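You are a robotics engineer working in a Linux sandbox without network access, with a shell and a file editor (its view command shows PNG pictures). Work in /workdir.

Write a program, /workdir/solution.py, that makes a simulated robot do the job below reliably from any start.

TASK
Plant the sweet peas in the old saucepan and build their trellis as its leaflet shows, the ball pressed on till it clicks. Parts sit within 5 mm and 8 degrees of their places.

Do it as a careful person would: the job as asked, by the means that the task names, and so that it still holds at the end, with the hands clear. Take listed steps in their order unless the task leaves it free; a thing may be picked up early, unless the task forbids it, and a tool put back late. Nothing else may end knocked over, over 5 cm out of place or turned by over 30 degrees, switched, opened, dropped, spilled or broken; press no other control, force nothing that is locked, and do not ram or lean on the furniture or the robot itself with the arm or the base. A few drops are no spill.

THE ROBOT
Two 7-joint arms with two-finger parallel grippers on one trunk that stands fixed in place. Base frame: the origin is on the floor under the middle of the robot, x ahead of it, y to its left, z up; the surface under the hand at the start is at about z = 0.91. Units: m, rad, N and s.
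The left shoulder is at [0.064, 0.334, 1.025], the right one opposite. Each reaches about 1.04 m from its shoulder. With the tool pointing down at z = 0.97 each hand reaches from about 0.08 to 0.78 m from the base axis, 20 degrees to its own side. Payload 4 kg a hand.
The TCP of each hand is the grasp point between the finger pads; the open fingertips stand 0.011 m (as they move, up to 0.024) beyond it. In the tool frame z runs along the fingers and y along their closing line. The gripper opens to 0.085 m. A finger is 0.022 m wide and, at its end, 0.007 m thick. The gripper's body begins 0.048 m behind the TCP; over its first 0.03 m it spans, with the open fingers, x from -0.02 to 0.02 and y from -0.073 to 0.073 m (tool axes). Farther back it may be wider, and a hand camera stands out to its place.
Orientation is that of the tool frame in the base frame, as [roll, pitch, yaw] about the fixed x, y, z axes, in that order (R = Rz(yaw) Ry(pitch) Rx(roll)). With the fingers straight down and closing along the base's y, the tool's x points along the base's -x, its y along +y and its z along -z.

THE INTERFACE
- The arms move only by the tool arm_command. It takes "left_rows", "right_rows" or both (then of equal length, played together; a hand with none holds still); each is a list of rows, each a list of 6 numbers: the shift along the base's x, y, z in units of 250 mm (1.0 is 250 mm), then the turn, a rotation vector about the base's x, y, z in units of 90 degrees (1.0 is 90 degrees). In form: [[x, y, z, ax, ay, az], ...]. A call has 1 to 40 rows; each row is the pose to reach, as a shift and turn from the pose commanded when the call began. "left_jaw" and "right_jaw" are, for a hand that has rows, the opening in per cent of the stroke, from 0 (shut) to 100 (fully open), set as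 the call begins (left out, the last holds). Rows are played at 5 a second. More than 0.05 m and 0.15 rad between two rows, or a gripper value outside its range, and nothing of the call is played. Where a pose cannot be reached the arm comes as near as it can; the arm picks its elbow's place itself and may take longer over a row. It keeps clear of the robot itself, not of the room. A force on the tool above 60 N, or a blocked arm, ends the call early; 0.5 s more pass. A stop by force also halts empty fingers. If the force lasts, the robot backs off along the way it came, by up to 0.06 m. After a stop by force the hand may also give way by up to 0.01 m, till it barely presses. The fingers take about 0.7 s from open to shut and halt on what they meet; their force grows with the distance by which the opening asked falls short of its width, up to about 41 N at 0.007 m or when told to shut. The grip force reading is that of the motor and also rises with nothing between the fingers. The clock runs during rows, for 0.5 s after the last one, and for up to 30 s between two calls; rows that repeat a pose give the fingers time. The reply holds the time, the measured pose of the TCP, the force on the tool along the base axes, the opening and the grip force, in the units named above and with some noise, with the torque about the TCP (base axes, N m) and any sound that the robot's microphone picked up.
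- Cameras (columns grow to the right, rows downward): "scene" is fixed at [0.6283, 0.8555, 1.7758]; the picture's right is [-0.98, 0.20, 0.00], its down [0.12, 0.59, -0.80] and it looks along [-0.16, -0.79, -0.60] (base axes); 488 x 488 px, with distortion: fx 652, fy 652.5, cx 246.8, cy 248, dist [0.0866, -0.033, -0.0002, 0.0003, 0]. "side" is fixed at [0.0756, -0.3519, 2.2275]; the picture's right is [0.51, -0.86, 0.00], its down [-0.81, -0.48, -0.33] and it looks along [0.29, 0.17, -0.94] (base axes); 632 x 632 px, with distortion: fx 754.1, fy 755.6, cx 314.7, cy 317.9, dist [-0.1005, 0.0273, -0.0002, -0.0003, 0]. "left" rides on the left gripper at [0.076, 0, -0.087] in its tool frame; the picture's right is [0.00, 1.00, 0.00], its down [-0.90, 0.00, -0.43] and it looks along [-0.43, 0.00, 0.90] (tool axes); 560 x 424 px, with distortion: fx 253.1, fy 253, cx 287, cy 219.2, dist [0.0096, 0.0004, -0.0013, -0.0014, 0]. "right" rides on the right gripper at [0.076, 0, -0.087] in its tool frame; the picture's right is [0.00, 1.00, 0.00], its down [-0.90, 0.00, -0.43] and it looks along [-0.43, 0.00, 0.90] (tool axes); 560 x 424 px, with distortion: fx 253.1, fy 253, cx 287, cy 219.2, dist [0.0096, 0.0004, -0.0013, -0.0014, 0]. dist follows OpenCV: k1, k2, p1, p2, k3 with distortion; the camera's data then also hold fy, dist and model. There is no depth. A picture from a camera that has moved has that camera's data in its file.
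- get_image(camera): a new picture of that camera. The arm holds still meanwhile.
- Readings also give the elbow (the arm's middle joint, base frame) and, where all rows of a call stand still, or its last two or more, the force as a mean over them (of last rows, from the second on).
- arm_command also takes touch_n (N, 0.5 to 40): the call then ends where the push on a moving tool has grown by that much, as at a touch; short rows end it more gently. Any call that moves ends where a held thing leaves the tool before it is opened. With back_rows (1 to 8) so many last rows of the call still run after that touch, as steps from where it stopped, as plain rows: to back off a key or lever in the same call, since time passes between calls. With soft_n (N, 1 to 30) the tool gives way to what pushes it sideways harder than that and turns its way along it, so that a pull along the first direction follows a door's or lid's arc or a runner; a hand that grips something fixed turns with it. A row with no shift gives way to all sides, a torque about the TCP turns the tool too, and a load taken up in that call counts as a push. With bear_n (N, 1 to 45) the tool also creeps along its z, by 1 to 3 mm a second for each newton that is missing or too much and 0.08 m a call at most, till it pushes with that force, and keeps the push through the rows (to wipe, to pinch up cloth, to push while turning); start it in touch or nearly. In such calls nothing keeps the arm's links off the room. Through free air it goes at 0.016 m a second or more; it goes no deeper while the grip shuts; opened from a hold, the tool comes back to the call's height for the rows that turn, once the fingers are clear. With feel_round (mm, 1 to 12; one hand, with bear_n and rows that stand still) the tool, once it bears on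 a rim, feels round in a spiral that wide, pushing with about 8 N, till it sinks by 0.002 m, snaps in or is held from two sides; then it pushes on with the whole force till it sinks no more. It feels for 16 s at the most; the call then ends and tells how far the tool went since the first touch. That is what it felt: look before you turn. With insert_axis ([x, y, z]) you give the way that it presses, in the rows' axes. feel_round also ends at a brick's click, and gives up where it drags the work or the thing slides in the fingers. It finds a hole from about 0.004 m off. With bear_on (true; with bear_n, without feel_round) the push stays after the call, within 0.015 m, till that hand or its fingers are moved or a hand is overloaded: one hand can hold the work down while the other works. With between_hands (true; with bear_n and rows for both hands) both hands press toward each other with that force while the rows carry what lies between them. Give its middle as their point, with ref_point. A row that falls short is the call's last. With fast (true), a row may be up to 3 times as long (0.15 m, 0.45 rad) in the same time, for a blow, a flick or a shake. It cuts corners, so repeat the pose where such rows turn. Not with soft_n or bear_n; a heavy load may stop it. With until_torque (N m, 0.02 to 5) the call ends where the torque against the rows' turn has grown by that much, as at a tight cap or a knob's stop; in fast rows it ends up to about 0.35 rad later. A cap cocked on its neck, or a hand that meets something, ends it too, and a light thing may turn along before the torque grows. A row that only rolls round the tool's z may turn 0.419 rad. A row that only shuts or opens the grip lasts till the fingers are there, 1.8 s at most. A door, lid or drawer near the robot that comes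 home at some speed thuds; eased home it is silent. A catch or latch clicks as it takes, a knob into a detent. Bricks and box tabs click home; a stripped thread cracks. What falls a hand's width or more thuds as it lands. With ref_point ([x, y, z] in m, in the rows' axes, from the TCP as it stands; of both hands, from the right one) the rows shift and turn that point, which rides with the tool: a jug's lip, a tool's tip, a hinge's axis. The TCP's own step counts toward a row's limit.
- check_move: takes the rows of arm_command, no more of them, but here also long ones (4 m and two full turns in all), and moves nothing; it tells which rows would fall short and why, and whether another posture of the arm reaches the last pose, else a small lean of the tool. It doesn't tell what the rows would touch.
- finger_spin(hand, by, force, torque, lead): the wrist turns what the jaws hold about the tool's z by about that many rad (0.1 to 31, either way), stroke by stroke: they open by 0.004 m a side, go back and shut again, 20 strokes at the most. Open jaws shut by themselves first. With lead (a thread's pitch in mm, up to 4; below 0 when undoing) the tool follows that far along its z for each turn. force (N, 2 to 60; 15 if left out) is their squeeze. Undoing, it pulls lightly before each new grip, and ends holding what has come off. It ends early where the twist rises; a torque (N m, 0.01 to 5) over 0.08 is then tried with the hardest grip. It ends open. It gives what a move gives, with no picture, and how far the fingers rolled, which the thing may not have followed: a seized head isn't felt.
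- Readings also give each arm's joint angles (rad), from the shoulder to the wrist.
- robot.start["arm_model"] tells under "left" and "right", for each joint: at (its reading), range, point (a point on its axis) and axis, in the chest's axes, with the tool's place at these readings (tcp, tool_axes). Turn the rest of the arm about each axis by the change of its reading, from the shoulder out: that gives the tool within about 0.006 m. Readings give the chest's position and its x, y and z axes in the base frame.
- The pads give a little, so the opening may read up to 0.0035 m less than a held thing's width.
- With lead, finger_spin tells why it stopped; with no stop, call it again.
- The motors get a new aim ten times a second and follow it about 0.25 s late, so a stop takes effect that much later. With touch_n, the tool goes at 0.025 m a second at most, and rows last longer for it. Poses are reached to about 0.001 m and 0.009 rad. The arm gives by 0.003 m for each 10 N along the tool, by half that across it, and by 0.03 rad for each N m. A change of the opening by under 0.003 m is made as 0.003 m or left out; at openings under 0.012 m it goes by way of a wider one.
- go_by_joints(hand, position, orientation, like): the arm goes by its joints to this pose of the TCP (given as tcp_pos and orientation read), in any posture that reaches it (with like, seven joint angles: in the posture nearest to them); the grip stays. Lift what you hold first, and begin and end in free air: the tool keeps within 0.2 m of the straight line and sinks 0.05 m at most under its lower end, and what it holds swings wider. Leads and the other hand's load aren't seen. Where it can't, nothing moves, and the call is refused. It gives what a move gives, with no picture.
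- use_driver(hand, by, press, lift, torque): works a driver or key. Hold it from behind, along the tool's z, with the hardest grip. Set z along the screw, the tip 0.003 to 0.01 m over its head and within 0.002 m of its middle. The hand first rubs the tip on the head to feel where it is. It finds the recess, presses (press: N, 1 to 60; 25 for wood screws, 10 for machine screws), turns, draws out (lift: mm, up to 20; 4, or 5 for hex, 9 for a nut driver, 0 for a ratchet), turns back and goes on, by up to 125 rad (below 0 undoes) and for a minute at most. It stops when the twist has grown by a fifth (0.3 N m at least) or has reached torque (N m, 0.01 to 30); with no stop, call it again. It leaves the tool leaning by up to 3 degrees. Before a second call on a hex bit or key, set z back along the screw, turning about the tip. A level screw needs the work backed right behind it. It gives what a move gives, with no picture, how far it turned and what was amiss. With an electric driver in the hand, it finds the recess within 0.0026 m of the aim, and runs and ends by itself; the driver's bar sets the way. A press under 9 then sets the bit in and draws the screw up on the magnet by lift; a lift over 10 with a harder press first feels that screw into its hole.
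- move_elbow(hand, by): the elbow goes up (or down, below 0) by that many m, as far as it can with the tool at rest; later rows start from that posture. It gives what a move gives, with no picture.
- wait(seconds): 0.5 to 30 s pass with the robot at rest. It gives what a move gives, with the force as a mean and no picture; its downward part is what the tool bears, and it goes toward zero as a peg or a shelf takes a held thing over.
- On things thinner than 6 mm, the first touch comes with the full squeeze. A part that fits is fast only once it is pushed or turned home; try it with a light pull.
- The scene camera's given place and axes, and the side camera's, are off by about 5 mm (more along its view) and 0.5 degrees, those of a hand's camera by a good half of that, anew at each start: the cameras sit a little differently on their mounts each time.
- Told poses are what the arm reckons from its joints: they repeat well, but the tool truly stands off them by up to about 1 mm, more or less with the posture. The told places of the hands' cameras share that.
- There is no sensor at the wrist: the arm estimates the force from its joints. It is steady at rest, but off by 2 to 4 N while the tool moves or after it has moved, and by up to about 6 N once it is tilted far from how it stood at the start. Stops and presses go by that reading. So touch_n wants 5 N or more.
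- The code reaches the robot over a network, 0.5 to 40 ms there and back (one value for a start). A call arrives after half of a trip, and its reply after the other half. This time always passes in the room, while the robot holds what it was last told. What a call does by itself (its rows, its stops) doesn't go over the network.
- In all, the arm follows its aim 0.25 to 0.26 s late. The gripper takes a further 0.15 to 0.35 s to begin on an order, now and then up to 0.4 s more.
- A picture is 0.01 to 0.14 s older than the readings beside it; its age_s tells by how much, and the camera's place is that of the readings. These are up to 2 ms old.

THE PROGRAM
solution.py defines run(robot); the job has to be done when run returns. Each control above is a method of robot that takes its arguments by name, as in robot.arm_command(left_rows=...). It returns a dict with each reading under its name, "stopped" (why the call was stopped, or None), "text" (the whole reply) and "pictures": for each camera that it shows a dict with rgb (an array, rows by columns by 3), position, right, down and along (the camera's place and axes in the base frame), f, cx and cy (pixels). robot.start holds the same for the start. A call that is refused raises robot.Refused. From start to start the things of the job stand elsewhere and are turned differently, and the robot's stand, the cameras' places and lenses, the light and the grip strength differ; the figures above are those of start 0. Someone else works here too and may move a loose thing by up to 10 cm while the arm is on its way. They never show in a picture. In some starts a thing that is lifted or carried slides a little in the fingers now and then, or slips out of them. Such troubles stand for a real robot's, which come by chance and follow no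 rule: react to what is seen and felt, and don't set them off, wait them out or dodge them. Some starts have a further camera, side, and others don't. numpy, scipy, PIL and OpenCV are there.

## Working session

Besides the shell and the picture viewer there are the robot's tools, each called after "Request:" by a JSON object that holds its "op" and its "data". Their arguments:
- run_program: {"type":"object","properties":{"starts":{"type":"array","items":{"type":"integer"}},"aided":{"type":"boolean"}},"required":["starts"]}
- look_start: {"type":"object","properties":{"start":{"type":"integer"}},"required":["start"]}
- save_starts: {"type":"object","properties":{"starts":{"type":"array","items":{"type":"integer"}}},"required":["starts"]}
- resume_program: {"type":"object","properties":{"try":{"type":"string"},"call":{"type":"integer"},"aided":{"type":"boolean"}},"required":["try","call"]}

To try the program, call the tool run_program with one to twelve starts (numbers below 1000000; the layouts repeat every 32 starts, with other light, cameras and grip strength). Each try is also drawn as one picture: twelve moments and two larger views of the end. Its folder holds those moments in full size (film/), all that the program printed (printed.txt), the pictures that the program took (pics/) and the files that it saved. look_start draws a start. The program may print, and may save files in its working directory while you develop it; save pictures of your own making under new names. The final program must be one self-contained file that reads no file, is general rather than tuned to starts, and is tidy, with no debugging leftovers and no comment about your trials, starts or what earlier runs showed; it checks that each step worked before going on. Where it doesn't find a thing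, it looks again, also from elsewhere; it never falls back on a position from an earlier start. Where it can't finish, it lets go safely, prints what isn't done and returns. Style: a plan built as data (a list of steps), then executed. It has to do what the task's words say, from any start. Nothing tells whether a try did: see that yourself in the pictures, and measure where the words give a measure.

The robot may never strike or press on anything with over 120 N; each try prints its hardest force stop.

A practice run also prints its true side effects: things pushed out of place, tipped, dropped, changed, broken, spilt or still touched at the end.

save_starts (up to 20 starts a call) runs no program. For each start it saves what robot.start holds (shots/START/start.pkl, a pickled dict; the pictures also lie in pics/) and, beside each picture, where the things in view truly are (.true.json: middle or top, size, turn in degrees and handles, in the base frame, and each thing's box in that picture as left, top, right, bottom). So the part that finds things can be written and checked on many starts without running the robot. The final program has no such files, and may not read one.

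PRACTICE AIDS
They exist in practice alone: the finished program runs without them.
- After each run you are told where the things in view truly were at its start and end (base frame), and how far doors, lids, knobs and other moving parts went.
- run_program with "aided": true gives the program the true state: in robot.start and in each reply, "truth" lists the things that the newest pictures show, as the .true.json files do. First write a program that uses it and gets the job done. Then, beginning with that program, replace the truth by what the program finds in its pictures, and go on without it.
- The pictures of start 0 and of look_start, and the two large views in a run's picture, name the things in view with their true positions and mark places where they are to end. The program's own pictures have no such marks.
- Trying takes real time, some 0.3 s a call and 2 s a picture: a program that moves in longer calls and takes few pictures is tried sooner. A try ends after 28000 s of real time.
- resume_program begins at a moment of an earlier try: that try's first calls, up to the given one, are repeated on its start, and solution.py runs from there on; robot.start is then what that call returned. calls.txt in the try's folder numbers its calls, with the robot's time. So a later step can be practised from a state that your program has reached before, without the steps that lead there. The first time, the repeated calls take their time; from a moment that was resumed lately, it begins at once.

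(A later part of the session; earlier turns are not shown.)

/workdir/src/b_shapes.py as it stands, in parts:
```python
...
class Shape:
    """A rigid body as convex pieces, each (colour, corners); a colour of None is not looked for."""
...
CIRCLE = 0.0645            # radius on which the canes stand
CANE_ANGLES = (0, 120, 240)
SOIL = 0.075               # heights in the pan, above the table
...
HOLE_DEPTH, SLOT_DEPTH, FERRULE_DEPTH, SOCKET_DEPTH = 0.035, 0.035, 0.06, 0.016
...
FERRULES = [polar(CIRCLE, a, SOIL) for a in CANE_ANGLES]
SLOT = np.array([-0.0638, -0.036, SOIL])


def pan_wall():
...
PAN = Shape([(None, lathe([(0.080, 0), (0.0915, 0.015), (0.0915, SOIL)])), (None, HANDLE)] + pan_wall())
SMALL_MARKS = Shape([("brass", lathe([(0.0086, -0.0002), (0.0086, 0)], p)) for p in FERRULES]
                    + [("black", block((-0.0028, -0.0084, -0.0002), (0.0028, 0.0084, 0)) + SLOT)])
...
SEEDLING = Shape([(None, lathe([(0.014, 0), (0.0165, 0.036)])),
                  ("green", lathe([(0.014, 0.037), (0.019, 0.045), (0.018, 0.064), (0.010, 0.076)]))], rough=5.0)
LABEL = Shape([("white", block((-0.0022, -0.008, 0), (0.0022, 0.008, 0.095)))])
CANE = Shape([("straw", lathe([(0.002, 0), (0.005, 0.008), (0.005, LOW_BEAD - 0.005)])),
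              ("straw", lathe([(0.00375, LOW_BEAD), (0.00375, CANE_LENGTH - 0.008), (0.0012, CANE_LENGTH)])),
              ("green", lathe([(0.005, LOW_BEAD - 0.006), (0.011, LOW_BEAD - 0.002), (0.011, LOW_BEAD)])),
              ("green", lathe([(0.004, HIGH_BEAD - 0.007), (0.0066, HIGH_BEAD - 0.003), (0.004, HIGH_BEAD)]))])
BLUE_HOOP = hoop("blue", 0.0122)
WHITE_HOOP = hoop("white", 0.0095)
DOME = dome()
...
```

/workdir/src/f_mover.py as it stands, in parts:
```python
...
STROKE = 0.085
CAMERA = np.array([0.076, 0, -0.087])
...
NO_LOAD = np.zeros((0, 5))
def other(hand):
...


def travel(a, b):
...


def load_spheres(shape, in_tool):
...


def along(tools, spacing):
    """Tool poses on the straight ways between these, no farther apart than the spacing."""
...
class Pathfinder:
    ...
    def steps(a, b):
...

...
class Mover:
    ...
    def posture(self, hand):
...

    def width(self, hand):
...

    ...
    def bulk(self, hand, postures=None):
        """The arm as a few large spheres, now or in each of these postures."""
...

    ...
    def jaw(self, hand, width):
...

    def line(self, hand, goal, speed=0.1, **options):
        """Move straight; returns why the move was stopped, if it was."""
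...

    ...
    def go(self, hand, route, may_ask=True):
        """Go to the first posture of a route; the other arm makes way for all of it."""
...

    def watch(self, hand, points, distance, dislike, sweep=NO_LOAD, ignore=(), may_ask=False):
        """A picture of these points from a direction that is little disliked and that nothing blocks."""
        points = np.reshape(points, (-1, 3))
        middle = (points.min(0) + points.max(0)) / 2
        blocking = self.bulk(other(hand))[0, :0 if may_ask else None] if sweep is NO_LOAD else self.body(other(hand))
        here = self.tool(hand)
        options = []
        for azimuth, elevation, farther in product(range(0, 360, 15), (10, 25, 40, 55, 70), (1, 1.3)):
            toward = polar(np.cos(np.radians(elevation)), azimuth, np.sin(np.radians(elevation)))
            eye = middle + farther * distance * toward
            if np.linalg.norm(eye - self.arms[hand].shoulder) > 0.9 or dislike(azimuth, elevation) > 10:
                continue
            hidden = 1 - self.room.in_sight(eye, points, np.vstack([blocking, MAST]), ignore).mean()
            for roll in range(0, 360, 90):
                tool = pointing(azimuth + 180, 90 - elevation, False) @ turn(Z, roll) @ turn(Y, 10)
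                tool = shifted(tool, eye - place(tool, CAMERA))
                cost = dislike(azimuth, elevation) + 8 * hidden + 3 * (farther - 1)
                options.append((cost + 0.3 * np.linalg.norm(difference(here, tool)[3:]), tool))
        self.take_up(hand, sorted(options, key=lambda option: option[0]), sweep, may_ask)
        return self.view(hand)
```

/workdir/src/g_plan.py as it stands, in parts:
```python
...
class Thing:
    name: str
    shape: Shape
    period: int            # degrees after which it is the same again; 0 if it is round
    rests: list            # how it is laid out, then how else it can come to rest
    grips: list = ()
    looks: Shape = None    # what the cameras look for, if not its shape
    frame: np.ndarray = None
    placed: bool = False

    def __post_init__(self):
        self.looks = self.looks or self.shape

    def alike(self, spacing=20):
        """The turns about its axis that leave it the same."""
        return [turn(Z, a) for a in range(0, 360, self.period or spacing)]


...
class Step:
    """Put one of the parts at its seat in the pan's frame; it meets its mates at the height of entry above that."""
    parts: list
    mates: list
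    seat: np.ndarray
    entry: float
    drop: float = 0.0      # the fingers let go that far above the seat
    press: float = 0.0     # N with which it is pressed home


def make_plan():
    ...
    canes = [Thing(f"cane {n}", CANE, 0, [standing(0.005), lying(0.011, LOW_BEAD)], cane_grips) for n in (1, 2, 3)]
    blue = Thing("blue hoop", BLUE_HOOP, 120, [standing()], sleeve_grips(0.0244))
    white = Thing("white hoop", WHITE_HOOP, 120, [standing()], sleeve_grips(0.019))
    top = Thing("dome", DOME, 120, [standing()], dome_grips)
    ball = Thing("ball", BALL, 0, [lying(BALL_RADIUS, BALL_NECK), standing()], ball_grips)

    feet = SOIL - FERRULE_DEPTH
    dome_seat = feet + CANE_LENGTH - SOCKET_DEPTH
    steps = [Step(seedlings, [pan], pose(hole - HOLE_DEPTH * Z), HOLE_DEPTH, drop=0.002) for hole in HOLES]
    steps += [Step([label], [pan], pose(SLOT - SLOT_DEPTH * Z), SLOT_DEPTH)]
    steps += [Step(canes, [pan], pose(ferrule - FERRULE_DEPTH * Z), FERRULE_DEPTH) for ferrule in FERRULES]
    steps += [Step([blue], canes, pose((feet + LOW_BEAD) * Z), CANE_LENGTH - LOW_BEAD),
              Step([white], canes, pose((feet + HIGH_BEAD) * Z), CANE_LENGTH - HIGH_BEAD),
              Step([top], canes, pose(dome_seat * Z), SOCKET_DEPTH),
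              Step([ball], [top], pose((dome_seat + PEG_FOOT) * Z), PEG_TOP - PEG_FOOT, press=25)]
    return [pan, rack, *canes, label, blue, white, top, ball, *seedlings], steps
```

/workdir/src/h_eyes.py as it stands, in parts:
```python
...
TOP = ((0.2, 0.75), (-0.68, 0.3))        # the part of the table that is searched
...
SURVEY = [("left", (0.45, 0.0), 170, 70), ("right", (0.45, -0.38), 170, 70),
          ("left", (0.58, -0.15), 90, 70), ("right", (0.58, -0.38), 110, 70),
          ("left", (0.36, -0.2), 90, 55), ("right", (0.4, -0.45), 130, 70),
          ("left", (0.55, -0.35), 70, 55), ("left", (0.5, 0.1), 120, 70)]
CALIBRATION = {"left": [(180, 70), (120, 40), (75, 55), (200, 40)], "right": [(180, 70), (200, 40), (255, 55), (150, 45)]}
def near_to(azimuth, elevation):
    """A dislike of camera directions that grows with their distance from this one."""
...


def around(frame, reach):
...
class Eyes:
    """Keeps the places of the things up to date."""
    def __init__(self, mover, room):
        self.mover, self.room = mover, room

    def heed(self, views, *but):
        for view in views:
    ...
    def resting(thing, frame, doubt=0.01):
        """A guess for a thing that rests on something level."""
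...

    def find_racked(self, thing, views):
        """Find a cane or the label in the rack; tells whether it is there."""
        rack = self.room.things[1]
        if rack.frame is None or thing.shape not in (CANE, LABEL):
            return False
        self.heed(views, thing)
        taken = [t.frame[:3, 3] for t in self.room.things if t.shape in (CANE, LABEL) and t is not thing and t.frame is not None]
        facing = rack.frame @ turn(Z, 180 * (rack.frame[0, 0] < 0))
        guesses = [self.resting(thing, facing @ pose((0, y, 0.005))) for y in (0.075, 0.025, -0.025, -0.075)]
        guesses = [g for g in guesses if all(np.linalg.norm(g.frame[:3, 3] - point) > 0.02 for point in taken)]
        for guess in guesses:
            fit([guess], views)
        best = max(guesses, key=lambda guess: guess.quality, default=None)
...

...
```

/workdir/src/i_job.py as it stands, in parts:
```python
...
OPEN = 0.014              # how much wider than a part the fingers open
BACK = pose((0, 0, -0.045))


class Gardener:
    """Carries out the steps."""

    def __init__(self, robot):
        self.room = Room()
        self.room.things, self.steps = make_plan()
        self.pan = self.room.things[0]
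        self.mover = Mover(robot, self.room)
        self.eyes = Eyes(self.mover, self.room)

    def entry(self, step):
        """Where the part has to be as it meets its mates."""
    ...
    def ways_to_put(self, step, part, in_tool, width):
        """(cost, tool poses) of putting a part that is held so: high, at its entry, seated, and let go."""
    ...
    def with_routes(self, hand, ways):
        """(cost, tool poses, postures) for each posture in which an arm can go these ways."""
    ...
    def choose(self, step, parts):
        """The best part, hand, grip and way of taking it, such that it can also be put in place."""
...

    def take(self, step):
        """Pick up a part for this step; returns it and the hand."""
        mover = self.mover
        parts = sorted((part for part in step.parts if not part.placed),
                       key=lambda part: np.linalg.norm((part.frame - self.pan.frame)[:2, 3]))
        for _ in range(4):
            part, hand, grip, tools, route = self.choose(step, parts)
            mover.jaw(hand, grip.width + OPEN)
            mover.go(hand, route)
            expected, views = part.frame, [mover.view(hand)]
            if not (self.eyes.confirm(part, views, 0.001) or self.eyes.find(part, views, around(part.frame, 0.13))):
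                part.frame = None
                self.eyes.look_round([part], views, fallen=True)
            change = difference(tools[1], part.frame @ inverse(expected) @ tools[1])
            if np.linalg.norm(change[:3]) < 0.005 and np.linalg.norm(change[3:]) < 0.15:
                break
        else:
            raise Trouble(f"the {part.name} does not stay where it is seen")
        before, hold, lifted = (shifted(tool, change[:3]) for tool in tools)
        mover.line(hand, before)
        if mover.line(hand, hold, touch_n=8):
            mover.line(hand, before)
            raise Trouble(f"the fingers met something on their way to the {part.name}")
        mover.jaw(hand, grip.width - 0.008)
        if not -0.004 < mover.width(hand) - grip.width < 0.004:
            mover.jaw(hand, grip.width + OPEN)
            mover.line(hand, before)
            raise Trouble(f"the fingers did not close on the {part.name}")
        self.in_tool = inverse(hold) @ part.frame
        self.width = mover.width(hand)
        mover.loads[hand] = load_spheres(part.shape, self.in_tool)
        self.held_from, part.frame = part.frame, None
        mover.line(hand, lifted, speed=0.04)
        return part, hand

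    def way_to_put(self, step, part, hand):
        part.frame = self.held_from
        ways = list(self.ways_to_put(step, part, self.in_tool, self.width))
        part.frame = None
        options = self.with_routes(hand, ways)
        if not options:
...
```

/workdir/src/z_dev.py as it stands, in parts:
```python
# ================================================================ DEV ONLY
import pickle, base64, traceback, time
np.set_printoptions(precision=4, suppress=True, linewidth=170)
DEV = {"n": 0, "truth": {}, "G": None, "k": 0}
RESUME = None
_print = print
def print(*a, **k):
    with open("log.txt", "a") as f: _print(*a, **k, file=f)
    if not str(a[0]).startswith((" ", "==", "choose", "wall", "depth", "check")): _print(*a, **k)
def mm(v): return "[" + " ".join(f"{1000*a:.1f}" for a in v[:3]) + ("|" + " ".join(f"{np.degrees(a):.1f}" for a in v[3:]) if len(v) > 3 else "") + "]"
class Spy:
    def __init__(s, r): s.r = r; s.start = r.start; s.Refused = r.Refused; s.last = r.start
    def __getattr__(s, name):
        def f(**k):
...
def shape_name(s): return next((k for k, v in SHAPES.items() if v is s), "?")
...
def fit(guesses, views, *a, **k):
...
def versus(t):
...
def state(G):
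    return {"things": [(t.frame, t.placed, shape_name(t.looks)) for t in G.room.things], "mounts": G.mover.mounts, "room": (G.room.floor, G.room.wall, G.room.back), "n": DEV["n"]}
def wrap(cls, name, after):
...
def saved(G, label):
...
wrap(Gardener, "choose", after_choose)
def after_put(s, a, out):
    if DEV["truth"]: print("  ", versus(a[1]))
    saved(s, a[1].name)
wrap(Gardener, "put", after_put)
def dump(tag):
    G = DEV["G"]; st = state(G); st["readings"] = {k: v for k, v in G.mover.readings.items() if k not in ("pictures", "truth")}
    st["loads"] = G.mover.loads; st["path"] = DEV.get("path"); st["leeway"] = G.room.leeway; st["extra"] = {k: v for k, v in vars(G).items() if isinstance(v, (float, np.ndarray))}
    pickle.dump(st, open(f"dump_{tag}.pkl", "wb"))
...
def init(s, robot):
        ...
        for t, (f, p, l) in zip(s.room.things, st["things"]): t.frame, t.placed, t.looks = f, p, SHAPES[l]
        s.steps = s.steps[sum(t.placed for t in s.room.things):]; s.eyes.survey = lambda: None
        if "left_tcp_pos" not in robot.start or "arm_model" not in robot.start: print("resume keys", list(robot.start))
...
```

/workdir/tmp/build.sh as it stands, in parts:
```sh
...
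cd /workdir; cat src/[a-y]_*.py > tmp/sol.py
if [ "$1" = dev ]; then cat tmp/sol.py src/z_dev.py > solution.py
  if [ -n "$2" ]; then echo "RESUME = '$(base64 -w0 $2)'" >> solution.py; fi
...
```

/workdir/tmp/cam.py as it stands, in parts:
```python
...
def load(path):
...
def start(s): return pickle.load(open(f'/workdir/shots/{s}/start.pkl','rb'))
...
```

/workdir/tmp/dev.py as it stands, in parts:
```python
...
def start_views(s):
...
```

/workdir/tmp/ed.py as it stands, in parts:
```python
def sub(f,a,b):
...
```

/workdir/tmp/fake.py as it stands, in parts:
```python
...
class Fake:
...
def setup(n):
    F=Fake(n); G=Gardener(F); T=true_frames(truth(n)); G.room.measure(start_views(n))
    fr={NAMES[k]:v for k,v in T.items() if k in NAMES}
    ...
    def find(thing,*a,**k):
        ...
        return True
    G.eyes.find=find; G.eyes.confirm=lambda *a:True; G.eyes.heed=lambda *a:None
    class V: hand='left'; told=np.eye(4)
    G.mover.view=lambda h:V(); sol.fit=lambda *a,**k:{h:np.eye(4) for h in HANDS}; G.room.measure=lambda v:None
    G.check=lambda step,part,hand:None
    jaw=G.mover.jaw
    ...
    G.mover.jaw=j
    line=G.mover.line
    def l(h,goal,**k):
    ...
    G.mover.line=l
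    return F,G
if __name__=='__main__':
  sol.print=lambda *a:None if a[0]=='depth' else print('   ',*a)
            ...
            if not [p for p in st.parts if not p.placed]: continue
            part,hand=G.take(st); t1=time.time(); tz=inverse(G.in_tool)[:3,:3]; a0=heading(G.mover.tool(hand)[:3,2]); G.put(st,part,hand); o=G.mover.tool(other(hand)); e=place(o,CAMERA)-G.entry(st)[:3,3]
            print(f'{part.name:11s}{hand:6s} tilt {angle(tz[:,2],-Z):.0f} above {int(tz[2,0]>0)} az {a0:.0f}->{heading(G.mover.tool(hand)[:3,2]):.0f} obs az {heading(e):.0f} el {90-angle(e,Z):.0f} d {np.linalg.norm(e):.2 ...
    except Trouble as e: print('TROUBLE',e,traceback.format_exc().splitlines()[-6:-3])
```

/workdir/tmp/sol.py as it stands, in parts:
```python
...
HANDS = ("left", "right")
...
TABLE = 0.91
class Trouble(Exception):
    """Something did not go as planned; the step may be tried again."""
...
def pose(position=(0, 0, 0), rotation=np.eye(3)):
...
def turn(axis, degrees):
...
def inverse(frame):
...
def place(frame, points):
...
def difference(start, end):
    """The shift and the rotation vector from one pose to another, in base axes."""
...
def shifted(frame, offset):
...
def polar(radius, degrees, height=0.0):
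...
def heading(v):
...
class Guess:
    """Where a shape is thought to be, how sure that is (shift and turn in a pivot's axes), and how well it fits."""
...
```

```bash
cd /workdir/tmp; python - <<'E'
from ed import sub
sub('g_plan.py','''    frame: np.ndarray = None
    placed: bool = False
''','''    frame: np.ndarray = None
    slot: np.ndarray = None    # its pose in the rack's frame, while it stands there
    placed: bool = False
''')
s=open('../src/h_eyes.py').read()
a=s.index("    def find_racked(")
s=s[:a]+'''    def find_racked(self, thing, views, fallen):
        """Find a cane or the label in the rack; tells whether it is there."""
        if self.rack.frame is None or thing.shape not in (CANE, LABEL):
            return False
        self.heed(views, thing)
        self.rack.frame = self.rack.frame @ turn(Z, 180 * (self.rack.frame[0, 0] < 0))
        free = [slot for slot in RACK_SLOTS if all(other.slot is not slot for other in self.room.things)]
        guesses = [self.resting(thing, self.rack.frame @ slot, 0.004) for slot in free]
        for guess in guesses:
            fit([guess], views)
        best = max(range(len(free)), key=lambda k: guesses[k].quality)
        if guesses[best].quality > (0.2 if len(free) == 1 and not fallen else 0.5):
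            thing.frame, thing.slot = guesses[best].frame, free[best]
        return thing.slot is not None

    def confirm(self, thing, views, doubt=0.01):
        """Refine a thing's place if it is still about where it was. What stands in the rack counts as one thing."""
        racked = [t for t in self.room.things if t.slot is not None]
        if thing in racked or (thing is self.rack and racked):
            self.heed(views, *racked)
            shape = Shape([(colour, place(t.slot, corners)) for t in racked for colour, corners in t.shape.pieces])
            guess = Guess(shape, self.rack.frame, (doubt, doubt, 0.0004, 0.004, 0.004, 10 * doubt), pose(thing.frame[:3, 3]))
            thing = self.rack
        else:
            self.heed(views, thing)
            guess = self.resting(thing, thing.frame, doubt)
        fit([guess], views)
        if guess.quality > 0.4:
            self.move(thing, guess.frame)
        return guess.quality > 0.4

    def move(self, thing, frame):
        """Note a thing's new place; what stands in it goes along."""
        for part in self.room.things:
            if thing is self.rack and part.slot is not None:
                part.frame = frame @ part.slot
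            if thing is self.pan and part.placed:
                part.frame = frame @ inverse(thing.frame) @ part.frame
        thing.frame = frame

    def look_round(self, things, views=(), least=0, fallen=False):
        """Look from one place after another till all these things are found."""
        views = list(views)
        for count, (hand, target, azimuth, elevation) in enumerate(SURVEY, 1):
            if len(self.mover.loads[hand]):
                hand = other(hand)
            try:
                views.append(self.mover.watch(hand, (*target, TABLE + 0.05), 0.4, near_to(azimuth, elevation),
                                              ignore=self.room.things, may_ask=True))
            except Trouble as trouble:
                print(f"One look is left out: {trouble}.")
            if count >= least and all([self.spot(thing, views, TOP, fallen) for thing in things]):
                return views
        raise Trouble("not found: " + ", ".join(thing.name for thing in things if thing.frame is None))

    def spot(self, thing, views, area, fallen):
        """Whether a thing's place is known, or can be told from these views."""
        return thing.frame is not None or self.find_racked(thing, views, fallen) \\
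            or (fallen or thing.shape is not LABEL) and self.find(thing, views, area, fallen)

    def find_again(self, thing, views, fallen=False):
        """Find a thing that is not where it was: near there first, then anywhere."""
        lost = [thing]
        if thing.slot is not None:
            lost = [self.rack] + [t for t in self.room.things if t.slot is not None]
        area = around(lost[0].frame, 0.14)
        for t in lost:
            t.frame = t.slot = None
        if not all([self.spot(t, views, area, fallen) for t in lost]):
            views = self.look_round(lost, views, fallen=True)
        self.confirm(thing, views)

    def survey(self):
        """Find everything from above, then learn from close looks at the pan how the cameras sit."""
        mover, room = self.mover, self.room
        views = [mover.view(hand) for hand in HANDS]
        room.measure(views)
        for hand in HANDS:
            tool = mover.tool(hand)
            mover.line(hand, shifted(tool @ turn(Y, -20), max(room.floor + 0.05 - tool[2, 3], 0) * Z))
        views = self.look_round(room.things, views, least=2)
        room.floor = TABLE
        for hand, directions in CALIBRATION.items():
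            views += [mover.watch(hand, place(self.pan.frame, FERRULES), 0.24, near_to(*direction), may_ask=True)
                      for direction in directions]
        sharp = [thing for thing in room.things if thing.shape in (PAN, BLUE_HOOP, WHITE_HOOP, DOME)]
        self.heed(views, *sharp)
        mover.mounts = fit([self.resting(thing, thing.frame) for thing in sharp], views, calibrate=True)
        for view in views:
            view.frame = view.told @ mover.mounts[view.hand]
        room.measure(views)
        for thing in room.things:
            if thing.slot is None:
                self.confirm(thing, views)
'''
s=s.replace('''        self.mover, self.room = mover, room
''','''        self.mover, self.room = mover, room
        self.pan, self.rack = room.things[:2]
''')
s=s.replace("all(other.slot is not slot for other in self.room.things)","all(t.slot is not slot for t in self.room.things)")
open('../src/h_eyes.py','w').write(s)
sub('b_shapes.py','SLOT = np.array([-0.0638, -0.036, SOIL])\n','SLOT = np.array([-0.0638, -0.036, SOIL])\nRACK_SLOTS = [pose((0, y, 0.005)) for y in (0.075, 0.025, -0.025, -0.075)]\n')

s=open('../src/i_job.py').read()
a=s.index("    def take(self, step):")
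s=s[:a]+'''    def take(self, step):
        """Pick up a part for this step."""
        mover = self.mover
        parts = sorted((part for part in step.parts if not part.placed),
                       key=lambda part: np.linalg.norm((part.frame - self.pan.frame)[:2, 3]))
        for _ in range(5):
            part, hand, grip, tools, route = self.choose(step, parts)
            mover.jaw(hand, grip.width + OPEN)
            mover.go(hand, route)
            expected, views = part.frame, [mover.view(hand)]
            if not self.eyes.confirm(part, views, 0.0015):
                print(f"The {part.name} is not where it was; looking for it.")
                self.eyes.find_again(part, views + [mover.view(other(hand))])
                continue
            change = difference(tools[1], part.frame @ inverse(expected) @ tools[1])
            if np.linalg.norm(change[:3]) < 0.005:
                break
        else:
            raise Trouble(f"the {part.name} does not stay where it is seen")
        before, hold, lifted = (shifted(tool, change[:3]) for tool in tools)
        mover.line(hand, before)
        if self.feel(hand, hold, 0.025, 8) > 0.002:
            mover.line(hand, before)
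            raise Trouble(f"the fingers met something on their way to the {part.name}")
        mover.jaw(hand, grip.width - 0.008)
        if abs(mover.width(hand) - grip.width) > 0.004:
            mover.jaw(hand, grip.width + OPEN)
            mover.line(hand, before)
            raise Trouble(f"the fingers did not close on the {part.name}")
        self.held = Held(part, hand, inverse(hold) @ part.frame, mover.width(hand), part.frame)
        mover.loads[hand] = load_spheres(part.shape, self.held.in_tool)
        part.frame = part.slot = None
        mover.line(hand, lifted, speed=0.04)

    def feel(self, hand, goal, speed, force=6):
        """Go to a pose unless something bears against it, through a passing rub; returns the way that is left."""
        left = np.inf
        for _ in range(6):
            touched = self.mover.line(hand, goal, speed, touch_n=force)
            left, before = np.linalg.norm(difference(self.mover.tool(hand), goal)[:3]), left
            if not touched:
                return 0.0
            if left < 0.002 or left > before - 0.001:
                break
        return left

    def way_to_put(self, step):
        held = self.held
        options = self.with_routes(held.hand, self.ways_to_put(step, held.part, held.in_tool, held.width))
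        if not options:
            raise Trouble(f"the {held.part.name} cannot be put in place as it is held")
        return min(options, key=lambda option: option[0] + 0.5 * travel(option[2][0], self.mover.posture(held.hand)))[1:]

    def observe(self, step, route):
        """Bring the other hand's camera to where it sees the part meet its mates, across the first camera's view."""
        hand, entry = self.held.hand, self.entry(step)
        points = place(entry, [polar(CIRCLE, a) for a in CANE_ANGLES] if len(step.mates) == 3 else [(0, 0, 0)])
        own = heading(place(self.mover.tool(hand), CAMERA) - entry[:3, 3])
        wanted = 40 if step.mates[0] is self.pan else 20

        def dislike(azimuth, elevation):
            return abs(elevation - wanted) / 20 + 3 * np.cos(np.radians(azimuth - own)) ** 2

        self.mover.jaw(other(hand), STROKE)
        self.mover.aim_camera(other(hand), np.vstack([points, points + 0.015 * Z]), 0.24, dislike,
                              np.vstack(self.mover.bulk(hand, route)))

    def measure(self, step):
        """Fit the held part and its mates together, in a picture from each hand."""
        held, views = self.held, [self.mover.view(hand) for hand in HANDS]
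        tool = self.mover.tool(held.hand)
        self.eyes.heed(views, *step.mates)
        part = Guess(held.part.looks, tool @ held.in_tool, IN_FINGERS, tool)
        mates = [Guess(mate.looks, mate.frame, (0.002, 0.002, 0.0005, *[0.002 if mate is self.pan else 0.015] * 2, 0.02))
                 for mate in step.mates]
        fit([part] + mates, views)
        held.in_tool = inverse(tool) @ part.frame
        for mate, guess in zip(step.mates, mates):
            mate.frame = guess.frame

    def aim(self, step, height):
        """The tool's pose that brings the held part, with the least turn, to this height above its entry."""
        held = self.held
        entry, now = self.entry(step), self.mover.tool(held.hand) @ held.in_tool
        same = max(held.part.alike(1), key=lambda same: np.trace(now[:3, :3].T @ (entry @ same)[:3, :3]))
        return shifted(entry @ same @ inverse(held.in_tool), height * Z)

    def line_up(self, step):
        """Hold the part just above its entry, and correct that till the cameras agree."""
        for _ in range(4):
            self.mover.line(self.held.hand, self.aim(step, 0.01), speed=0.05)
            self.measure(step)
            if np.linalg.norm(difference(self.mover.tool(self.held.hand), self.aim(step, 0.01))[:2]) < 0.0012:
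                break

    def insert(self, step):
        """Lower the part onto its seat; where it catches, look again and try a little to the side."""
        mover, hand = self.mover, self.held.hand
        for nudge in NUDGES:
            self.line_up(step)
            above, inside, seated = (shifted(self.aim(step, height), nudge)
                                     for height in (0.004, -0.007, step.drop - step.entry - step.extra))
            mover.line(hand, above, speed=0.02)
            if self.feel(hand, inside, 0.006) < 0.002 or step.press:
                left = self.feel(hand, seated, 0.02)
                print("depth", left, (above - mover.tool(hand))[2, 3] - 0.004)
                if left < 0.004 + step.extra or step.press:
                    return
            self.measure(step)
            mover.line(hand, above, speed=0.02)
        raise Trouble(f"the {self.held.part.name} does not go into its place")

    def press(self, step):
        mover, hand = self.mover, self.held.hand
        for force in (12, 20, 30, 38):
            mover.line(hand, shifted(mover.tool(hand), -0.015 * Z), speed=0.005, touch_n=force)
            print("depth", (self.aim(step, 0) - mover.tool(hand))[2, 3], mover.readings["text"][-300:])
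            if "click" in mover.readings["text"]:
                return

    def let_go(self, away):
        """Open the fingers and draw them back by this much."""
        held, self.held = self.held, None
        held.part.frame = self.mover.tool(held.hand) @ held.in_tool
        self.mover.jaw(held.hand, held.width + OPEN / 2)
        self.mover.loads[held.hand] = NO_LOAD
        self.mover.line(held.hand, shifted(self.mover.tool(held.hand), away), speed=0.05)

    def put(self, step):
        mover, part, hand = self.mover, self.held.part, self.held.hand
        (_, _, seated, away), route = self.way_to_put(step)
        mover.go(hand, route)
        self.observe(step, route)
        self.measure(step)
        self.insert(step)
        if step.press:
            self.press(step)
        mover.line(hand, shifted(mover.tool(hand), 0.001 * Z), speed=0.005)
        self.let_go((away - seated)[:3, 3])
        self.check(step, part)

    def check(self, step, part):
        views = [self.mover.view(hand) for hand in HANDS]
        self.eyes.heed(views, part)
        guess = Guess(part.looks, shifted(part.frame, -step.drop * Z), (0.003, 0.003, 0.004, 0.04, 0.04, 0.05))
        fit([guess], views)
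        part.frame, part.placed = guess.frame, True
        if part.shape is SEEDLING:
            self.pan.looks = SMALL_MARKS
        print("check", part.name, guess.quality, difference(self.pan.frame @ step.seat, part.frame))

    def work(self):
        self.eyes.survey()
        for step in self.steps:
            self.take(step)
            self.put(step)


def run(robot):
    Gardener(robot).work()
'''
s=s.replace('''BACK = pose((0, 0, -0.045))
''','''BACK = pose((0, 0, -0.045))
IN_FINGERS = (0.004, 0.001, 0.004, 0.02, 0.08, 0.04)       # how a part may slide and turn, in the tool's axes
NUDGES = [np.zeros(3)] * 2 + [polar(r, a) for r in (0.001, 0.002) for a in (0, 180, 90, 270)]


@dataclass
class Held:
    part: Thing
    hand: str
    in_tool: np.ndarray
    width: float
    origin: np.ndarray     # where it was taken from
''')
s=s.replace('''        self.eyes = Eyes(self.mover, self.room)
''','''        self.eyes = Eyes(self.mover, self.room)
        self.held = None
''')
open('../src/i_job.py','w').write(s)
sub('g_plan.py','''    press: float = 0.0 ''','''    extra: float = 0.002
    press: float = 0.0 ''')
sub('g_plan.py','HOLE_DEPTH, drop=0.002)','HOLE_DEPTH, drop=0.002, extra=0)')
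sub('g_plan.py','canes, pose(dome_seat * Z), SOCKET_DEPTH)','canes, pose(dome_seat * Z), SOCKET_DEPTH, extra=0.012)')
sub('f_mover.py','''    def watch(self, hand, points, distance, dislike, sweep=NO_LOAD, ignore=(), may_ask=False):
        """A picture of these points from a direction that is little disliked and that nothing blocks."""''','''    def watch(self, hand, *aim, **options):
        self.aim_camera(hand, *aim, **options)
        return self.view(hand)

    def aim_camera(self, hand, points, distance, dislike, sweep=NO_LOAD, ignore=(), may_ask=False):
        """Turn a camera on these points from a direction that is little disliked and that nothing blocks."""''')
sub('f_mover.py','''sweep, may_ask)
        return self.view(hand)
''','''sweep, may_ask)
''')
sub('z_dev.py','''def after_put(s, a, out):
    if DEV["truth"]: print("  ", versus(a[1]))
    saved(s, a[1].name)
wrap(Gardener, "put", after_put)''','''def after_put(s, a, out):
    if DEV["truth"]: print("  ", versus(a[1]))
    saved(s, a[1].name)
wrap(Gardener, "check", after_put)''')
sub('z_dev.py','[(t.frame, t.placed, shape_name(t.looks)) for t in G.room.things], "mounts"','[(t.frame, t.placed, shape_name(t.looks)) for t in G.room.things], "slots": [next((k for k, x in enumerate(RACK_SLOTS) if x is t.slot), None) for t in G.room.things], "held": G.held and (G.room.things.index(G.held.part), G.held.hand, G.held.in_tool, G.held.width, G.held.origin), "mounts"')
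sub('z_dev.py','''        s.steps = s.steps[sum''','''        for t, k in zip(s.room.things, st["slots"]): t.slot = None if k is None else RACK_SLOTS[k]
        if st["held"]: s.held = Held(s.room.things[st["held"][0]], *st["held"][1:]); s.mover.loads[s.held.hand] = load_spheres(s.held.part.shape, s.held.in_tool)
        s.steps = s.steps[sum''')
sub('z_dev.py','''st["loads"] = G.mover.loads;''','''st["start"] = {k: v for k, v in G.mover.robot.start.items() if k not in ("pictures", "truth")}; st["loads"] = G.mover.loads;''')
sub('z_dev.py','"wall", "depth", "check"))','"wall", "depth", "check", "CRASH"))')
s=open('fake.py').read()
s=s.replace("G.eyes.find=find;","G.eyes.find=G.eyes.spot=find;").replace("G.check=lambda step,part,hand:None","""def check(step,part):
        part.placed=True; part.frame=G.pan.frame@step.seat if step.parts[0].period!=120 else shifted(part.frame,((G.pan.frame@step.seat)[2,3]-part.frame[2,3])*Z)
    G.check=check; G.press=lambda st:None""")
a=s.index("    line=G.mover.line"); b=s.index("    return F,G")
s=s[:a]+"    for st in G.steps: st.extra=0\n"+s[b:]
s=s.replace("part,hand=G.take(st); t1=time.time(); tz=inverse(G.in_tool)[:3,:3];","G.take(st); part,hand=G.held.part,G.held.hand; t1=time.time(); tz=inverse(G.held.in_tool)[:3,:3];").replace("G.put(st,part,hand)","G.put(st)")
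s=s.replace("G.room.measure(start_views(n))","G.room.measure(start_views(n)); G.room.wall=round(G.room.wall/0.05)*0.05+0.001")
s=s.replace("traceback.format_exc().splitlines()[-6:-3])","[f.name for f in traceback.extract_tb(e.__traceback__)]); dump(G,n)")
s=s.replace("if __name__=='__main__':","""import pickle
def dump(G,n):
    pickle.dump({'things':{t.name:(t.frame,t.placed) for t in G.room.things},'r':G.mover.readings,'held':G.held and (G.held.part.name,G.held.hand,G.held.in_tool,G.held.width,G.held.origin),'loads':G.mover.loads},open(f'/tmp/fake{n}.pkl','wb'))
def undump(n):
    F,G=setup(n); d=pickle.load(open(f'/tmp/fake{n}.pkl','rb')); G.room.floor=TABLE
    for t in list(G.room.things):
        if t.name in d['things']: t.frame,t.placed=d['things'][t.name]
    F.r=dict(d['r']); G.mover.readings=F.r; G.mover.loads=d['loads']
    if d['held']: G.held=Held([t for t in G.room.things if t.name==d['held'][0]][0],*d['held'][1:])
    return G,G.steps[sum(t.placed for t in G.room.things)]
if __name__=='__main__':""")
open('fake.py','w').write(s)
E
bash build.sh dev; export OMP_NUM_THREADS=1; (nohup python -u fake.py 0 1 2 3 4 5 6 7 > f1.txt 2>&1 &) ; (nohup python -u fake.py 8 9 10 11 12 13 14 15 > f2.txt 2>&1 &); sleep 45; cat f1.txt
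```

```text
== 0 wall -0.499 back 0.665
survey cpu 5.0 sim 63 calls 22
seedling 2 right  tilt 0 above 0 az 37->30 obs az 165 el 41 d 0.32 cpu 1.3+1.4 sim 31 calls 19
seedling 3 right  tilt 0 above 0 az 24->22 obs az 165 el 41 d 0.32 cpu 1.2+1.4 sim 26 calls 18
seedling 1 right  tilt 0 above 0 az 64->31 obs az 150 el 41 d 0.32 cpu 1.7+1.4 sim 33 calls 21
label      left   tilt 62 above 0 az -18->-25 obs az -135 el 56 d 0.32 cpu 2.3+1.0 sim 47 calls 23
cane 1     left   tilt 60 above 0 az -47->-15 obs az -135 el 56 d 0.32 cpu 1.7+1.1 sim 29 calls 19
cane 2     left   tilt 60 above 0 az -27->25 obs az -75 el 56 d 0.25 cpu 0.9+1.3 sim 35 calls 22
TROUBLE no free place for the right hand ['<module>', 'put', 'observe', 'aim_camera', 'take_up']
== 1 wall -0.549 back 0.715
survey cpu 5.8 sim 59 calls 22
seedling 1 right  tilt 0 above 0 az 63->33 obs az 60 el 41 d 0.24 cpu 1.0+2.0 sim 27 calls 18
seedling 2 right  tilt 0 above 0 az 64->26 obs az 60 el 41 d 0.24 cpu 1.1+1.4 sim 25 calls 18
seedling 3 right  tilt 0 above 0 az 10->24 obs az 60 el 41 d 0.24 cpu 1.3+1.6 sim 27 calls 18
label      right  tilt 56 above 0 az -17->-21 obs az 60 el 56 d 0.25 cpu 2.2+3.6 sim 35 calls 21
```

```bash
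sleep 200; cd /workdir/tmp; cat f1.txt f2.txt | grep -v "^seedling\|^survey\|^depth" | sed 's/above /a/; s/ sim.*//' | cut -c1-120
```

```text
== 0 wall -0.499 back 0.665
label      left   tilt 62 a0 az -18->-25 obs az -135 el 56 d 0.32 cpu 2.3+1.0
cane 1     left   tilt 60 a0 az -47->-15 obs az -135 el 56 d 0.32 cpu 1.7+1.1
cane 2     left   tilt 60 a0 az -27->25 obs az -75 el 56 d 0.25 cpu 0.9+1.3
TROUBLE no free place for the right hand ['<module>', 'put', 'observe', 'aim_camera', 'take_up']
== 1 wall -0.549 back 0.715
label      right  tilt 56 a0 az -17->-21 obs az 60 el 56 d 0.25 cpu 2.2+3.6
cane 1     right  tilt 60 a0 az -37->-1 obs az 75 el 41 d 0.24 cpu 0.5+1.4
cane 2     right  tilt 60 a0 az -37->19 obs az 75 el 56 d 0.25 cpu 0.6+1.2
cane 3     right  tilt 60 a0 az -37->-1 obs az 75 el 41 d 0.32 cpu 0.4+1.0
TROUBLE no grip fits the blue hoop ['<module>', 'take', 'choose']
== 2 wall -0.499 back 0.667
label      right  tilt 44 a0 az -5->-7 obs az 90 el 41 d 0.24 cpu 1.1+1.8
cane 1     right  tilt 60 a0 az -40->-22 obs az 90 el 41 d 0.24 cpu 0.5+1.5
cane 2     right  tilt 60 a0 az -40->18 obs az 75 el 56 d 0.25 cpu 1.1+1.7
cane 3     right  tilt 60 a0 az -20->-2 obs az 75 el 41 d 0.32 cpu 0.5+1.3
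blue hoop  left   tilt 40 a0 az -106->-92 obs az 180 el 28 d 0.23 cpu 0.4+1.3
white hoop left   tilt 50 a1 az -70->-92 obs az 180 el 28 d 0.23 cpu 5.3+3.4
dome       left   tilt 45 a0 az 59->-62 obs az 180 el 28 d 0.23 cpu 1.0+1.6
/workdir/tmp/sol.py:1493: UserWarning: Gimbal lock detected. Setting third angle to zero since it is not possible to uni
  mover.go(hand, route)
/workdir/tmp/sol.py:911: UserWarning: Gimbal lock detected. Setting third angle to zero since it is not possible to uniq
  self.readings = self.robot.go_by_joints(hand=hand, position=points[-1].tolist(),
/workdir/tmp/sol.py:841: UserWarning: Gimbal lock detected. Setting third angle to zero since it is not possible to uniq
  self.readings = getattr(self.robot, control)(**arguments)
ball       right  tilt 90 a0 az 14->18 obs az 105 el 27 d 0.24 cpu 1.7+3.0
== 3 wall -0.599 back 0.719
label      right  tilt 62 a0 az -4->-25 obs az 90 el 41 d 0.32 cpu 2.1+2.6
cane 1     right  tilt 60 a0 az -39->-20 obs az 90 el 41 d 0.24 cpu 0.7+1.2
cane 2     right  tilt 60 a0 az -39->0 obs az 75 el 56 d 0.25 cpu 0.7+1.3
cane 3     right  tilt 60 a0 az -59->-40 obs az 75 el 41 d 0.32 cpu 0.9+2.6
blue hoop  right  tilt 50 a1 az 95->90 obs az 71 el 26 d 0.25 cpu 1.1+1.7
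TROUBLE no free place for the right hand ['<module>', 'put', 'observe', 'aim_camera', 'take_up']
== 4 wall -0.499 back 0.717
label      right  tilt 44 a0 az -23->0 obs az 90 el 41 d 0.24 cpu 1.1+0.9
cane 1     right  tilt 60 a0 az -23->-0 obs az 105 el 41 d 0.24 cpu 0.5+1.1
cane 2     right  tilt 60 a0 az -43->-20 obs az 75 el 56 d 0.25 cpu 0.6+1.1
cane 3     right  tilt 60 a0 az -43->-20 obs az 75 el 41 d 0.32 cpu 0.6+1.1
blue hoop  left   tilt 50 a1 az -96->-90 obs az 164 el 28 d 0.23 cpu 0.2+1.3
white hoop left   tilt 50 a1 az -49->-30 obs az -114 el 57 d 0.24 cpu 1.8+1.4
dome       right  tilt 45 a1 az 60->60 obs az 148 el 28 d 0.23 cpu 5.8+0.6
/workdir/tmp/sol.py:935: UserWarning: Gimbal lock detected. Setting third angle to zero since it is not possible to uniq
  self.swing(hand, start, goal)
ball       right  tilt 90 a0 az 86->20 obs az 120 el 27 d 0.24 cpu 0.9+1.9
== 5 wall -0.499 back 0.669
label      right  tilt 44 a0 az -7->0 obs az 90 el 41 d 0.24 cpu 0.5+1.4
cane 1     right  tilt 60 a0 az -47->-20 obs az 90 el 41 d 0.24 cpu 0.5+1.4
cane 2     right  tilt 60 a0 az -47->20 obs az 90 el 56 d 0.25 cpu 0.7+1.2
cane 3     right  tilt 60 a0 az -27->0 obs az 75 el 41 d 0.32 cpu 0.5+1.0
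blue hoop  left   tilt 50 a1 az -92->-90 obs az 164 el 44 d 0.23 cpu 0.2+1.6
TROUBLE no free place for the right hand ['<module>', 'take', 'go', 'make_way', 'take_up']
== 6 wall -0.499 back 0.717
label      right  tilt 50 a0 az -4->2 obs az 90 el 41 d 0.24 cpu 1.3+1.4
cane 1     right  tilt 60 a0 az -24->2 obs az 105 el 41 d 0.24 cpu 0.5+2.2
cane 2     right  tilt 60 a0 az -44->2 obs az 90 el 56 d 0.25 cpu 0.8+1.2
cane 3     right  tilt 60 a0 az -44->-38 obs az 75 el 41 d 0.32 cpu 0.7+1.0
blue hoop  left   tilt 50 a1 az -105->-88 obs az 148 el 12 d 0.23 cpu 0.2+1.9
white hoop left   tilt 50 a1 az -27->-28 obs az -114 el 57 d 0.24 cpu 1.6+2.1
dome       right  tilt 45 a1 az 76->62 obs az 148 el 28 d 0.23 cpu 0.9+1.1
ball       right  tilt 90 a1 az -71->22 obs az 120 el 27 d 0.24 cpu 0.8+1.2
== 7 wall -0.549 back 0.665
label      right  tilt 44 a0 az -12->0 obs az 90 el 41 d 0.24 cpu 0.6+1.8
cane 1     right  tilt 60 a0 az -12->-0 obs az 105 el 41 d 0.24 cpu 0.5+1.2
cane 2     right  tilt 60 a0 az -12->20 obs az 90 el 56 d 0.25 cpu 1.0+1.5
cane 3     right  tilt 60 a0 az -52->-40 obs az 75 el 41 d 0.32 cpu 0.5+1.0
blue hoop  left   tilt 50 a1 az -93->-90 obs az -180 el 28 d 0.23 cpu 0.4+1.7
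white hoop left   tilt 50 a1 az -92->-30 obs az -114 el 57 d 0.24 cpu 5.7+1.5
dome       left   tilt 45 a1 az 47->-60 obs az -148 el 28 d 0.23 cpu 0.4+1.2
== 8 wall -0.499 back 0.711
label      right  tilt 50 a0 az -1->-5 obs az 90 el 41 d 0.24 cpu 0.8+1.4
cane 1     right  tilt 60 a0 az -36->-20 obs az 90 el 41 d 0.24 cpu 0.5+1.4
cane 2     right  tilt 60 a0 az -56->-20 obs az 75 el 56 d 0.25 cpu 0.7+1.1
cane 3     right  tilt 60 a0 az -56->-20 obs az 75 el 41 d 0.32 cpu 0.9+1.0
blue hoop  left   tilt 50 a1 az -67->-90 obs az 164 el 28 d 0.23 cpu 0.3+1.3
white hoop left   tilt 50 a1 az -40->-90 obs az 164 el 28 d 0.23 cpu 5.1+3.5
dome       left   tilt 45 a0 az 61->-60 obs az -164 el 28 d 0.30 cpu 1.0+1.5
ball       left   tilt 60 a0 az 10->-60 obs az -165 el 26 d 0.32 cpu 2.4+1.7
== 9 wall -0.499 back 0.715
label      right  tilt 44 a0 az -2->-13 obs az 90 el 41 d 0.24 cpu 2.7+1.2
cane 1     right  tilt 60 a0 az -32->-3 obs az 90 el 41 d 0.24 cpu 0.5+1.6
cane 2     right  tilt 60 a0 az -32->-3 obs az 75 el 56 d 0.25 cpu 0.5+1.2
cane 3     right  tilt 60 a0 az -32->-23 obs az 75 el 41 d 0.32 cpu 0.6+1.0
blue hoop  left   tilt 50 a1 az -90->27 obs az -132 el 43 d 0.24 cpu 0.7+4.4
TROUBLE no free place for the right hand ['<module>', 'take', 'go', 'make_way', 'take_up']
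== 10 wall -0.599 back 0.715
   !! line unreachable right -0.006422702489186527
label      right  tilt 44 a0 az -12->0 obs az 90 el 41 d 0.24 cpu 1.1+0.9
cane 1     right  tilt 60 a0 az -32->-20 obs az 90 el 41 d 0.24 cpu 0.6+1.7
cane 2     right  tilt 60 a0 az -52->-20 obs az 75 el 56 d 0.25 cpu 0.8+1.3
cane 3     right  tilt 60 a0 az -52->-40 obs az 75 el 41 d 0.32 cpu 0.6+1.4
blue hoop  left   tilt 60 a1 az -85->-90 obs az 148 el 12 d 0.23 cpu 0.5+1.9
TROUBLE no free place for the right hand ['<module>', 'take', 'go', 'make_way', 'take_up']
== 11 wall -0.599 back 0.613
label      right  tilt 38 a0 az -0->0 obs az 90 el 41 d 0.24 cpu 1.4+0.8
cane 1     right  tilt 60 a0 az -0->40 obs az 105 el 41 d 0.24 cpu 0.5+1.0
cane 2     right  tilt 60 a0 az -0->60 obs az 90 el 56 d 0.25 cpu 0.5+1.2
cane 3     right  tilt 45 a0 az -0->20 obs az 120 el 41 d 0.24 cpu 0.8+1.8
blue hoop  left   tilt 50 a1 az -76->-90 obs az -116 el 27 d 0.24 cpu 1.4+1.6
white hoop left   tilt 50 a1 az -72->-30 obs az -114 el 57 d 0.24 cpu 3.5+1.4
dome       left   tilt 30 a0 az 178->-60 obs az -148 el 28 d 0.23 cpu 1.2+1.3
TROUBLE no grip fits the ball ['<module>', 'take', 'choose']
== 12 wall -0.499 back 0.663
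label      right  tilt 44 a0 az -20->0 obs az 90 el 41 d 0.24 cpu 0.4+0.9
cane 1     right  tilt 60 a0 az -40->-20 obs az 90 el 41 d 0.24 cpu 0.5+1.5
cane 2     right  tilt 60 a0 az -40->20 obs az 90 el 56 d 0.25 cpu 0.7+1.2
cane 3     right  tilt 60 a0 az -20->0 obs az 75 el 41 d 0.32 cpu 0.6+1.1
blue hoop  left   tilt 50 a1 az -69->-90 obs az -180 el 28 d 0.23 cpu 0.4+1.6
TROUBLE no free place for the right hand ['<module>', 'take', 'go', 'make_way', 'take_up']
== 13 wall -0.499 back 0.675
label      right  tilt 44 a0 az -15->-5 obs az 90 el 41 d 0.24 cpu 1.4+1.1
cane 1     right  tilt 60 a0 az -50->-20 obs az 90 el 41 d 0.24 cpu 0.6+1.4
cane 2     right  tilt 60 a0 az -50->20 obs az 90 el 56 d 0.25 cpu 0.9+1.5
cane 3     right  tilt 60 a0 az -10->0 obs az 75 el 41 d 0.32 cpu 0.5+1.2
blue hoop  left   tilt 50 a1 az -92->-90 obs az -180 el 28 d 0.23 cpu 0.3+1.7
white hoop left   tilt 50 a1 az -50->-30 obs az -114 el 57 d 0.24 cpu 3.6+1.5
dome       left   tilt 45 a1 az 50->-60 obs az -148 el 28 d 0.23 cpu 0.4+1.5
/workdir/tmp/sol.py:1493: UserWarning: Gimbal lock detected. Setting third angle to zero since it is not possible to uni
  mover.go(hand, route)
/workdir/tmp/sol.py:911: UserWarning: Gimbal lock detected. Setting third angle to zero since it is not possible to uniq
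  self.readings = self.robot.go_by_joints(hand=hand, position=points[-1].tolist(),
/workdir/tmp/sol.py:841: UserWarning: Gimbal lock detected. Setting third angle to zero since it is not possible to uniq
  self.readings = getattr(self.robot, control)(**arguments)
ball       right  tilt 90 a0 az 44->20 obs az 120 el 27 d 0.24 cpu 1.0+1.8
== 14 wall -0.499 back 0.667
label      right  tilt 44 a0 az -8->-5 obs az 90 el 41 d 0.24 cpu 1.0+3.0
cane 1     right  tilt 60 a0 az -23->-0 obs az 105 el 41 d 0.24 cpu 0.9+1.2
cane 2     right  tilt 60 a0 az -23->20 obs az 90 el 56 d 0.25 cpu 0.7+1.2
cane 3     right  tilt 60 a0 az -43->0 obs az 75 el 41 d 0.32 cpu 0.5+1.5
blue hoop  left   tilt 40 a0 az -106->-90 obs az -180 el 28 d 0.23 cpu 0.2+1.9
white hoop left   tilt 50 a1 az -66->-30 obs az -114 el 57 d 0.24 cpu 4.5+1.4
dome       left   tilt 45 a1 az 60->-60 obs az -148 el 28 d 0.23 cpu 0.4+1.2
/workdir/tmp/sol.py:935: UserWarning: Gimbal lock detected. Setting third angle to zero since it is not possible to uniq
  self.swing(hand, start, goal)
ball       left   tilt 90 a0 az -61->-120 obs az -180 el 27 d 0.24 cpu 2.1+1.6
== 15 wall -0.549 back 0.667
  no truth for rack
label      right  tilt 44 a0 az -31->-1 obs az 90 el 41 d 0.24 cpu 0.4+0.7
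Traceback (most recent call last):
  File "/workdir/tmp/fake.py", line 66, in <module>
    G.take(st); part,hand=G.held.part,G.held.hand; t1=time.time(); tz=inverse(G.held.in_tool)[:3,:3]; a0=heading(G.mover
    ~~~~~~^^^^
  File "/workdir/tmp/sol.py", line 1365, in take
    parts = sorted((part for part in step.parts if not part.placed),
  File "/workdir/tmp/sol.py", line 1366, in <lambda>
    key=lambda part: np.linalg.norm((part.frame - self.pan.frame)[:2, 3]))
                                     ~~~~~~~~~~~^~~~~~~~~~~~~~~~
TypeError: unsupported operand type(s) for -: 'NoneType' and 'float'
```

Request:
{"op": "run_program", "data": {"starts": [2], "aided": true}}

```text
start 2: the program ran to its end; ended at 486 s after 335 calls; force stops 0; side effects: st dome is still touched; picture: runs/019_start2/film.png
truly, at the start (base frame, m): old red saucepan middle [0.468, -0.031, 0.962], turned -92.0 degrees; white trellis hoop middle [0.357, -0.374, 0.918], turned -70.0 degrees; sweet pea seedling middle [0.618, -0.161, 0.951], turned -65.0 degrees; blue trellis hoop middle [0.564, 0.101, 0.918], turned -106.0 degrees; sweet pea seedling middle [0.297, -0.08, 0.951], turned -115.0 degrees; beaded cane middle [0.537, -0.377, 1.06], turned -90.0 degrees; sweet pea label middle [0.537, -0.427, 0.962], turned -90.0 degrees; sweet pea seedling middle [0.3, -0.202, 0.951], turned -102.0 degrees; beaded cane middle [0.538, -0.327, 1.06], turned -90.0 degrees; beaded cane middle [0.538, -0.277, 1.06], turned -90.0 degrees; green trellis dome middle [0.356, 0.114, 0.948], turned -91.0 degrees; yellow ball finial middle [0.409, -0.24, 0.925], turned 96.0 degrees; cane rack middle [0.537, -0.352, 0.93], turned -90.0 degrees
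truly, at the end (base frame, m): old red saucepan middle [0.461, -0.031, 0.972], turned -91.0 degrees; white trellis hoop middle [0.437, -0.1, 1.163], turned -91.0 degrees; sweet pea seedling middle [0.477, -0.062, 1.001], turned -49.0 degrees; blue trellis hoop middle [0.448, -0.098, 1.091], turned -92.0 degrees; sweet pea seedling middle [0.475, -0.132, 1.0], turned -147.0 degrees; beaded cane middle [0.413, -0.153, 1.073], turned -74.0 degrees; sweet pea label middle [0.391, -0.13, 0.998], turned -92.0 degrees; sweet pea seedling middle [0.418, -0.095, 0.995], turned -101.0 degrees; beaded cane middle [0.415, -0.042, 1.075], turned -53.0 degrees; beaded cane middle [0.51, -0.099, 1.084], turned -74.0 degrees; green trellis dome middle [0.416, -0.115, 1.24], turned 149.0 degrees; yellow ball finial middle [0.419, -0.103, 1.286], turned -146.0 degrees; cane rack middle [0.537, -0.352, 0.93], turned -90.0 degrees
```

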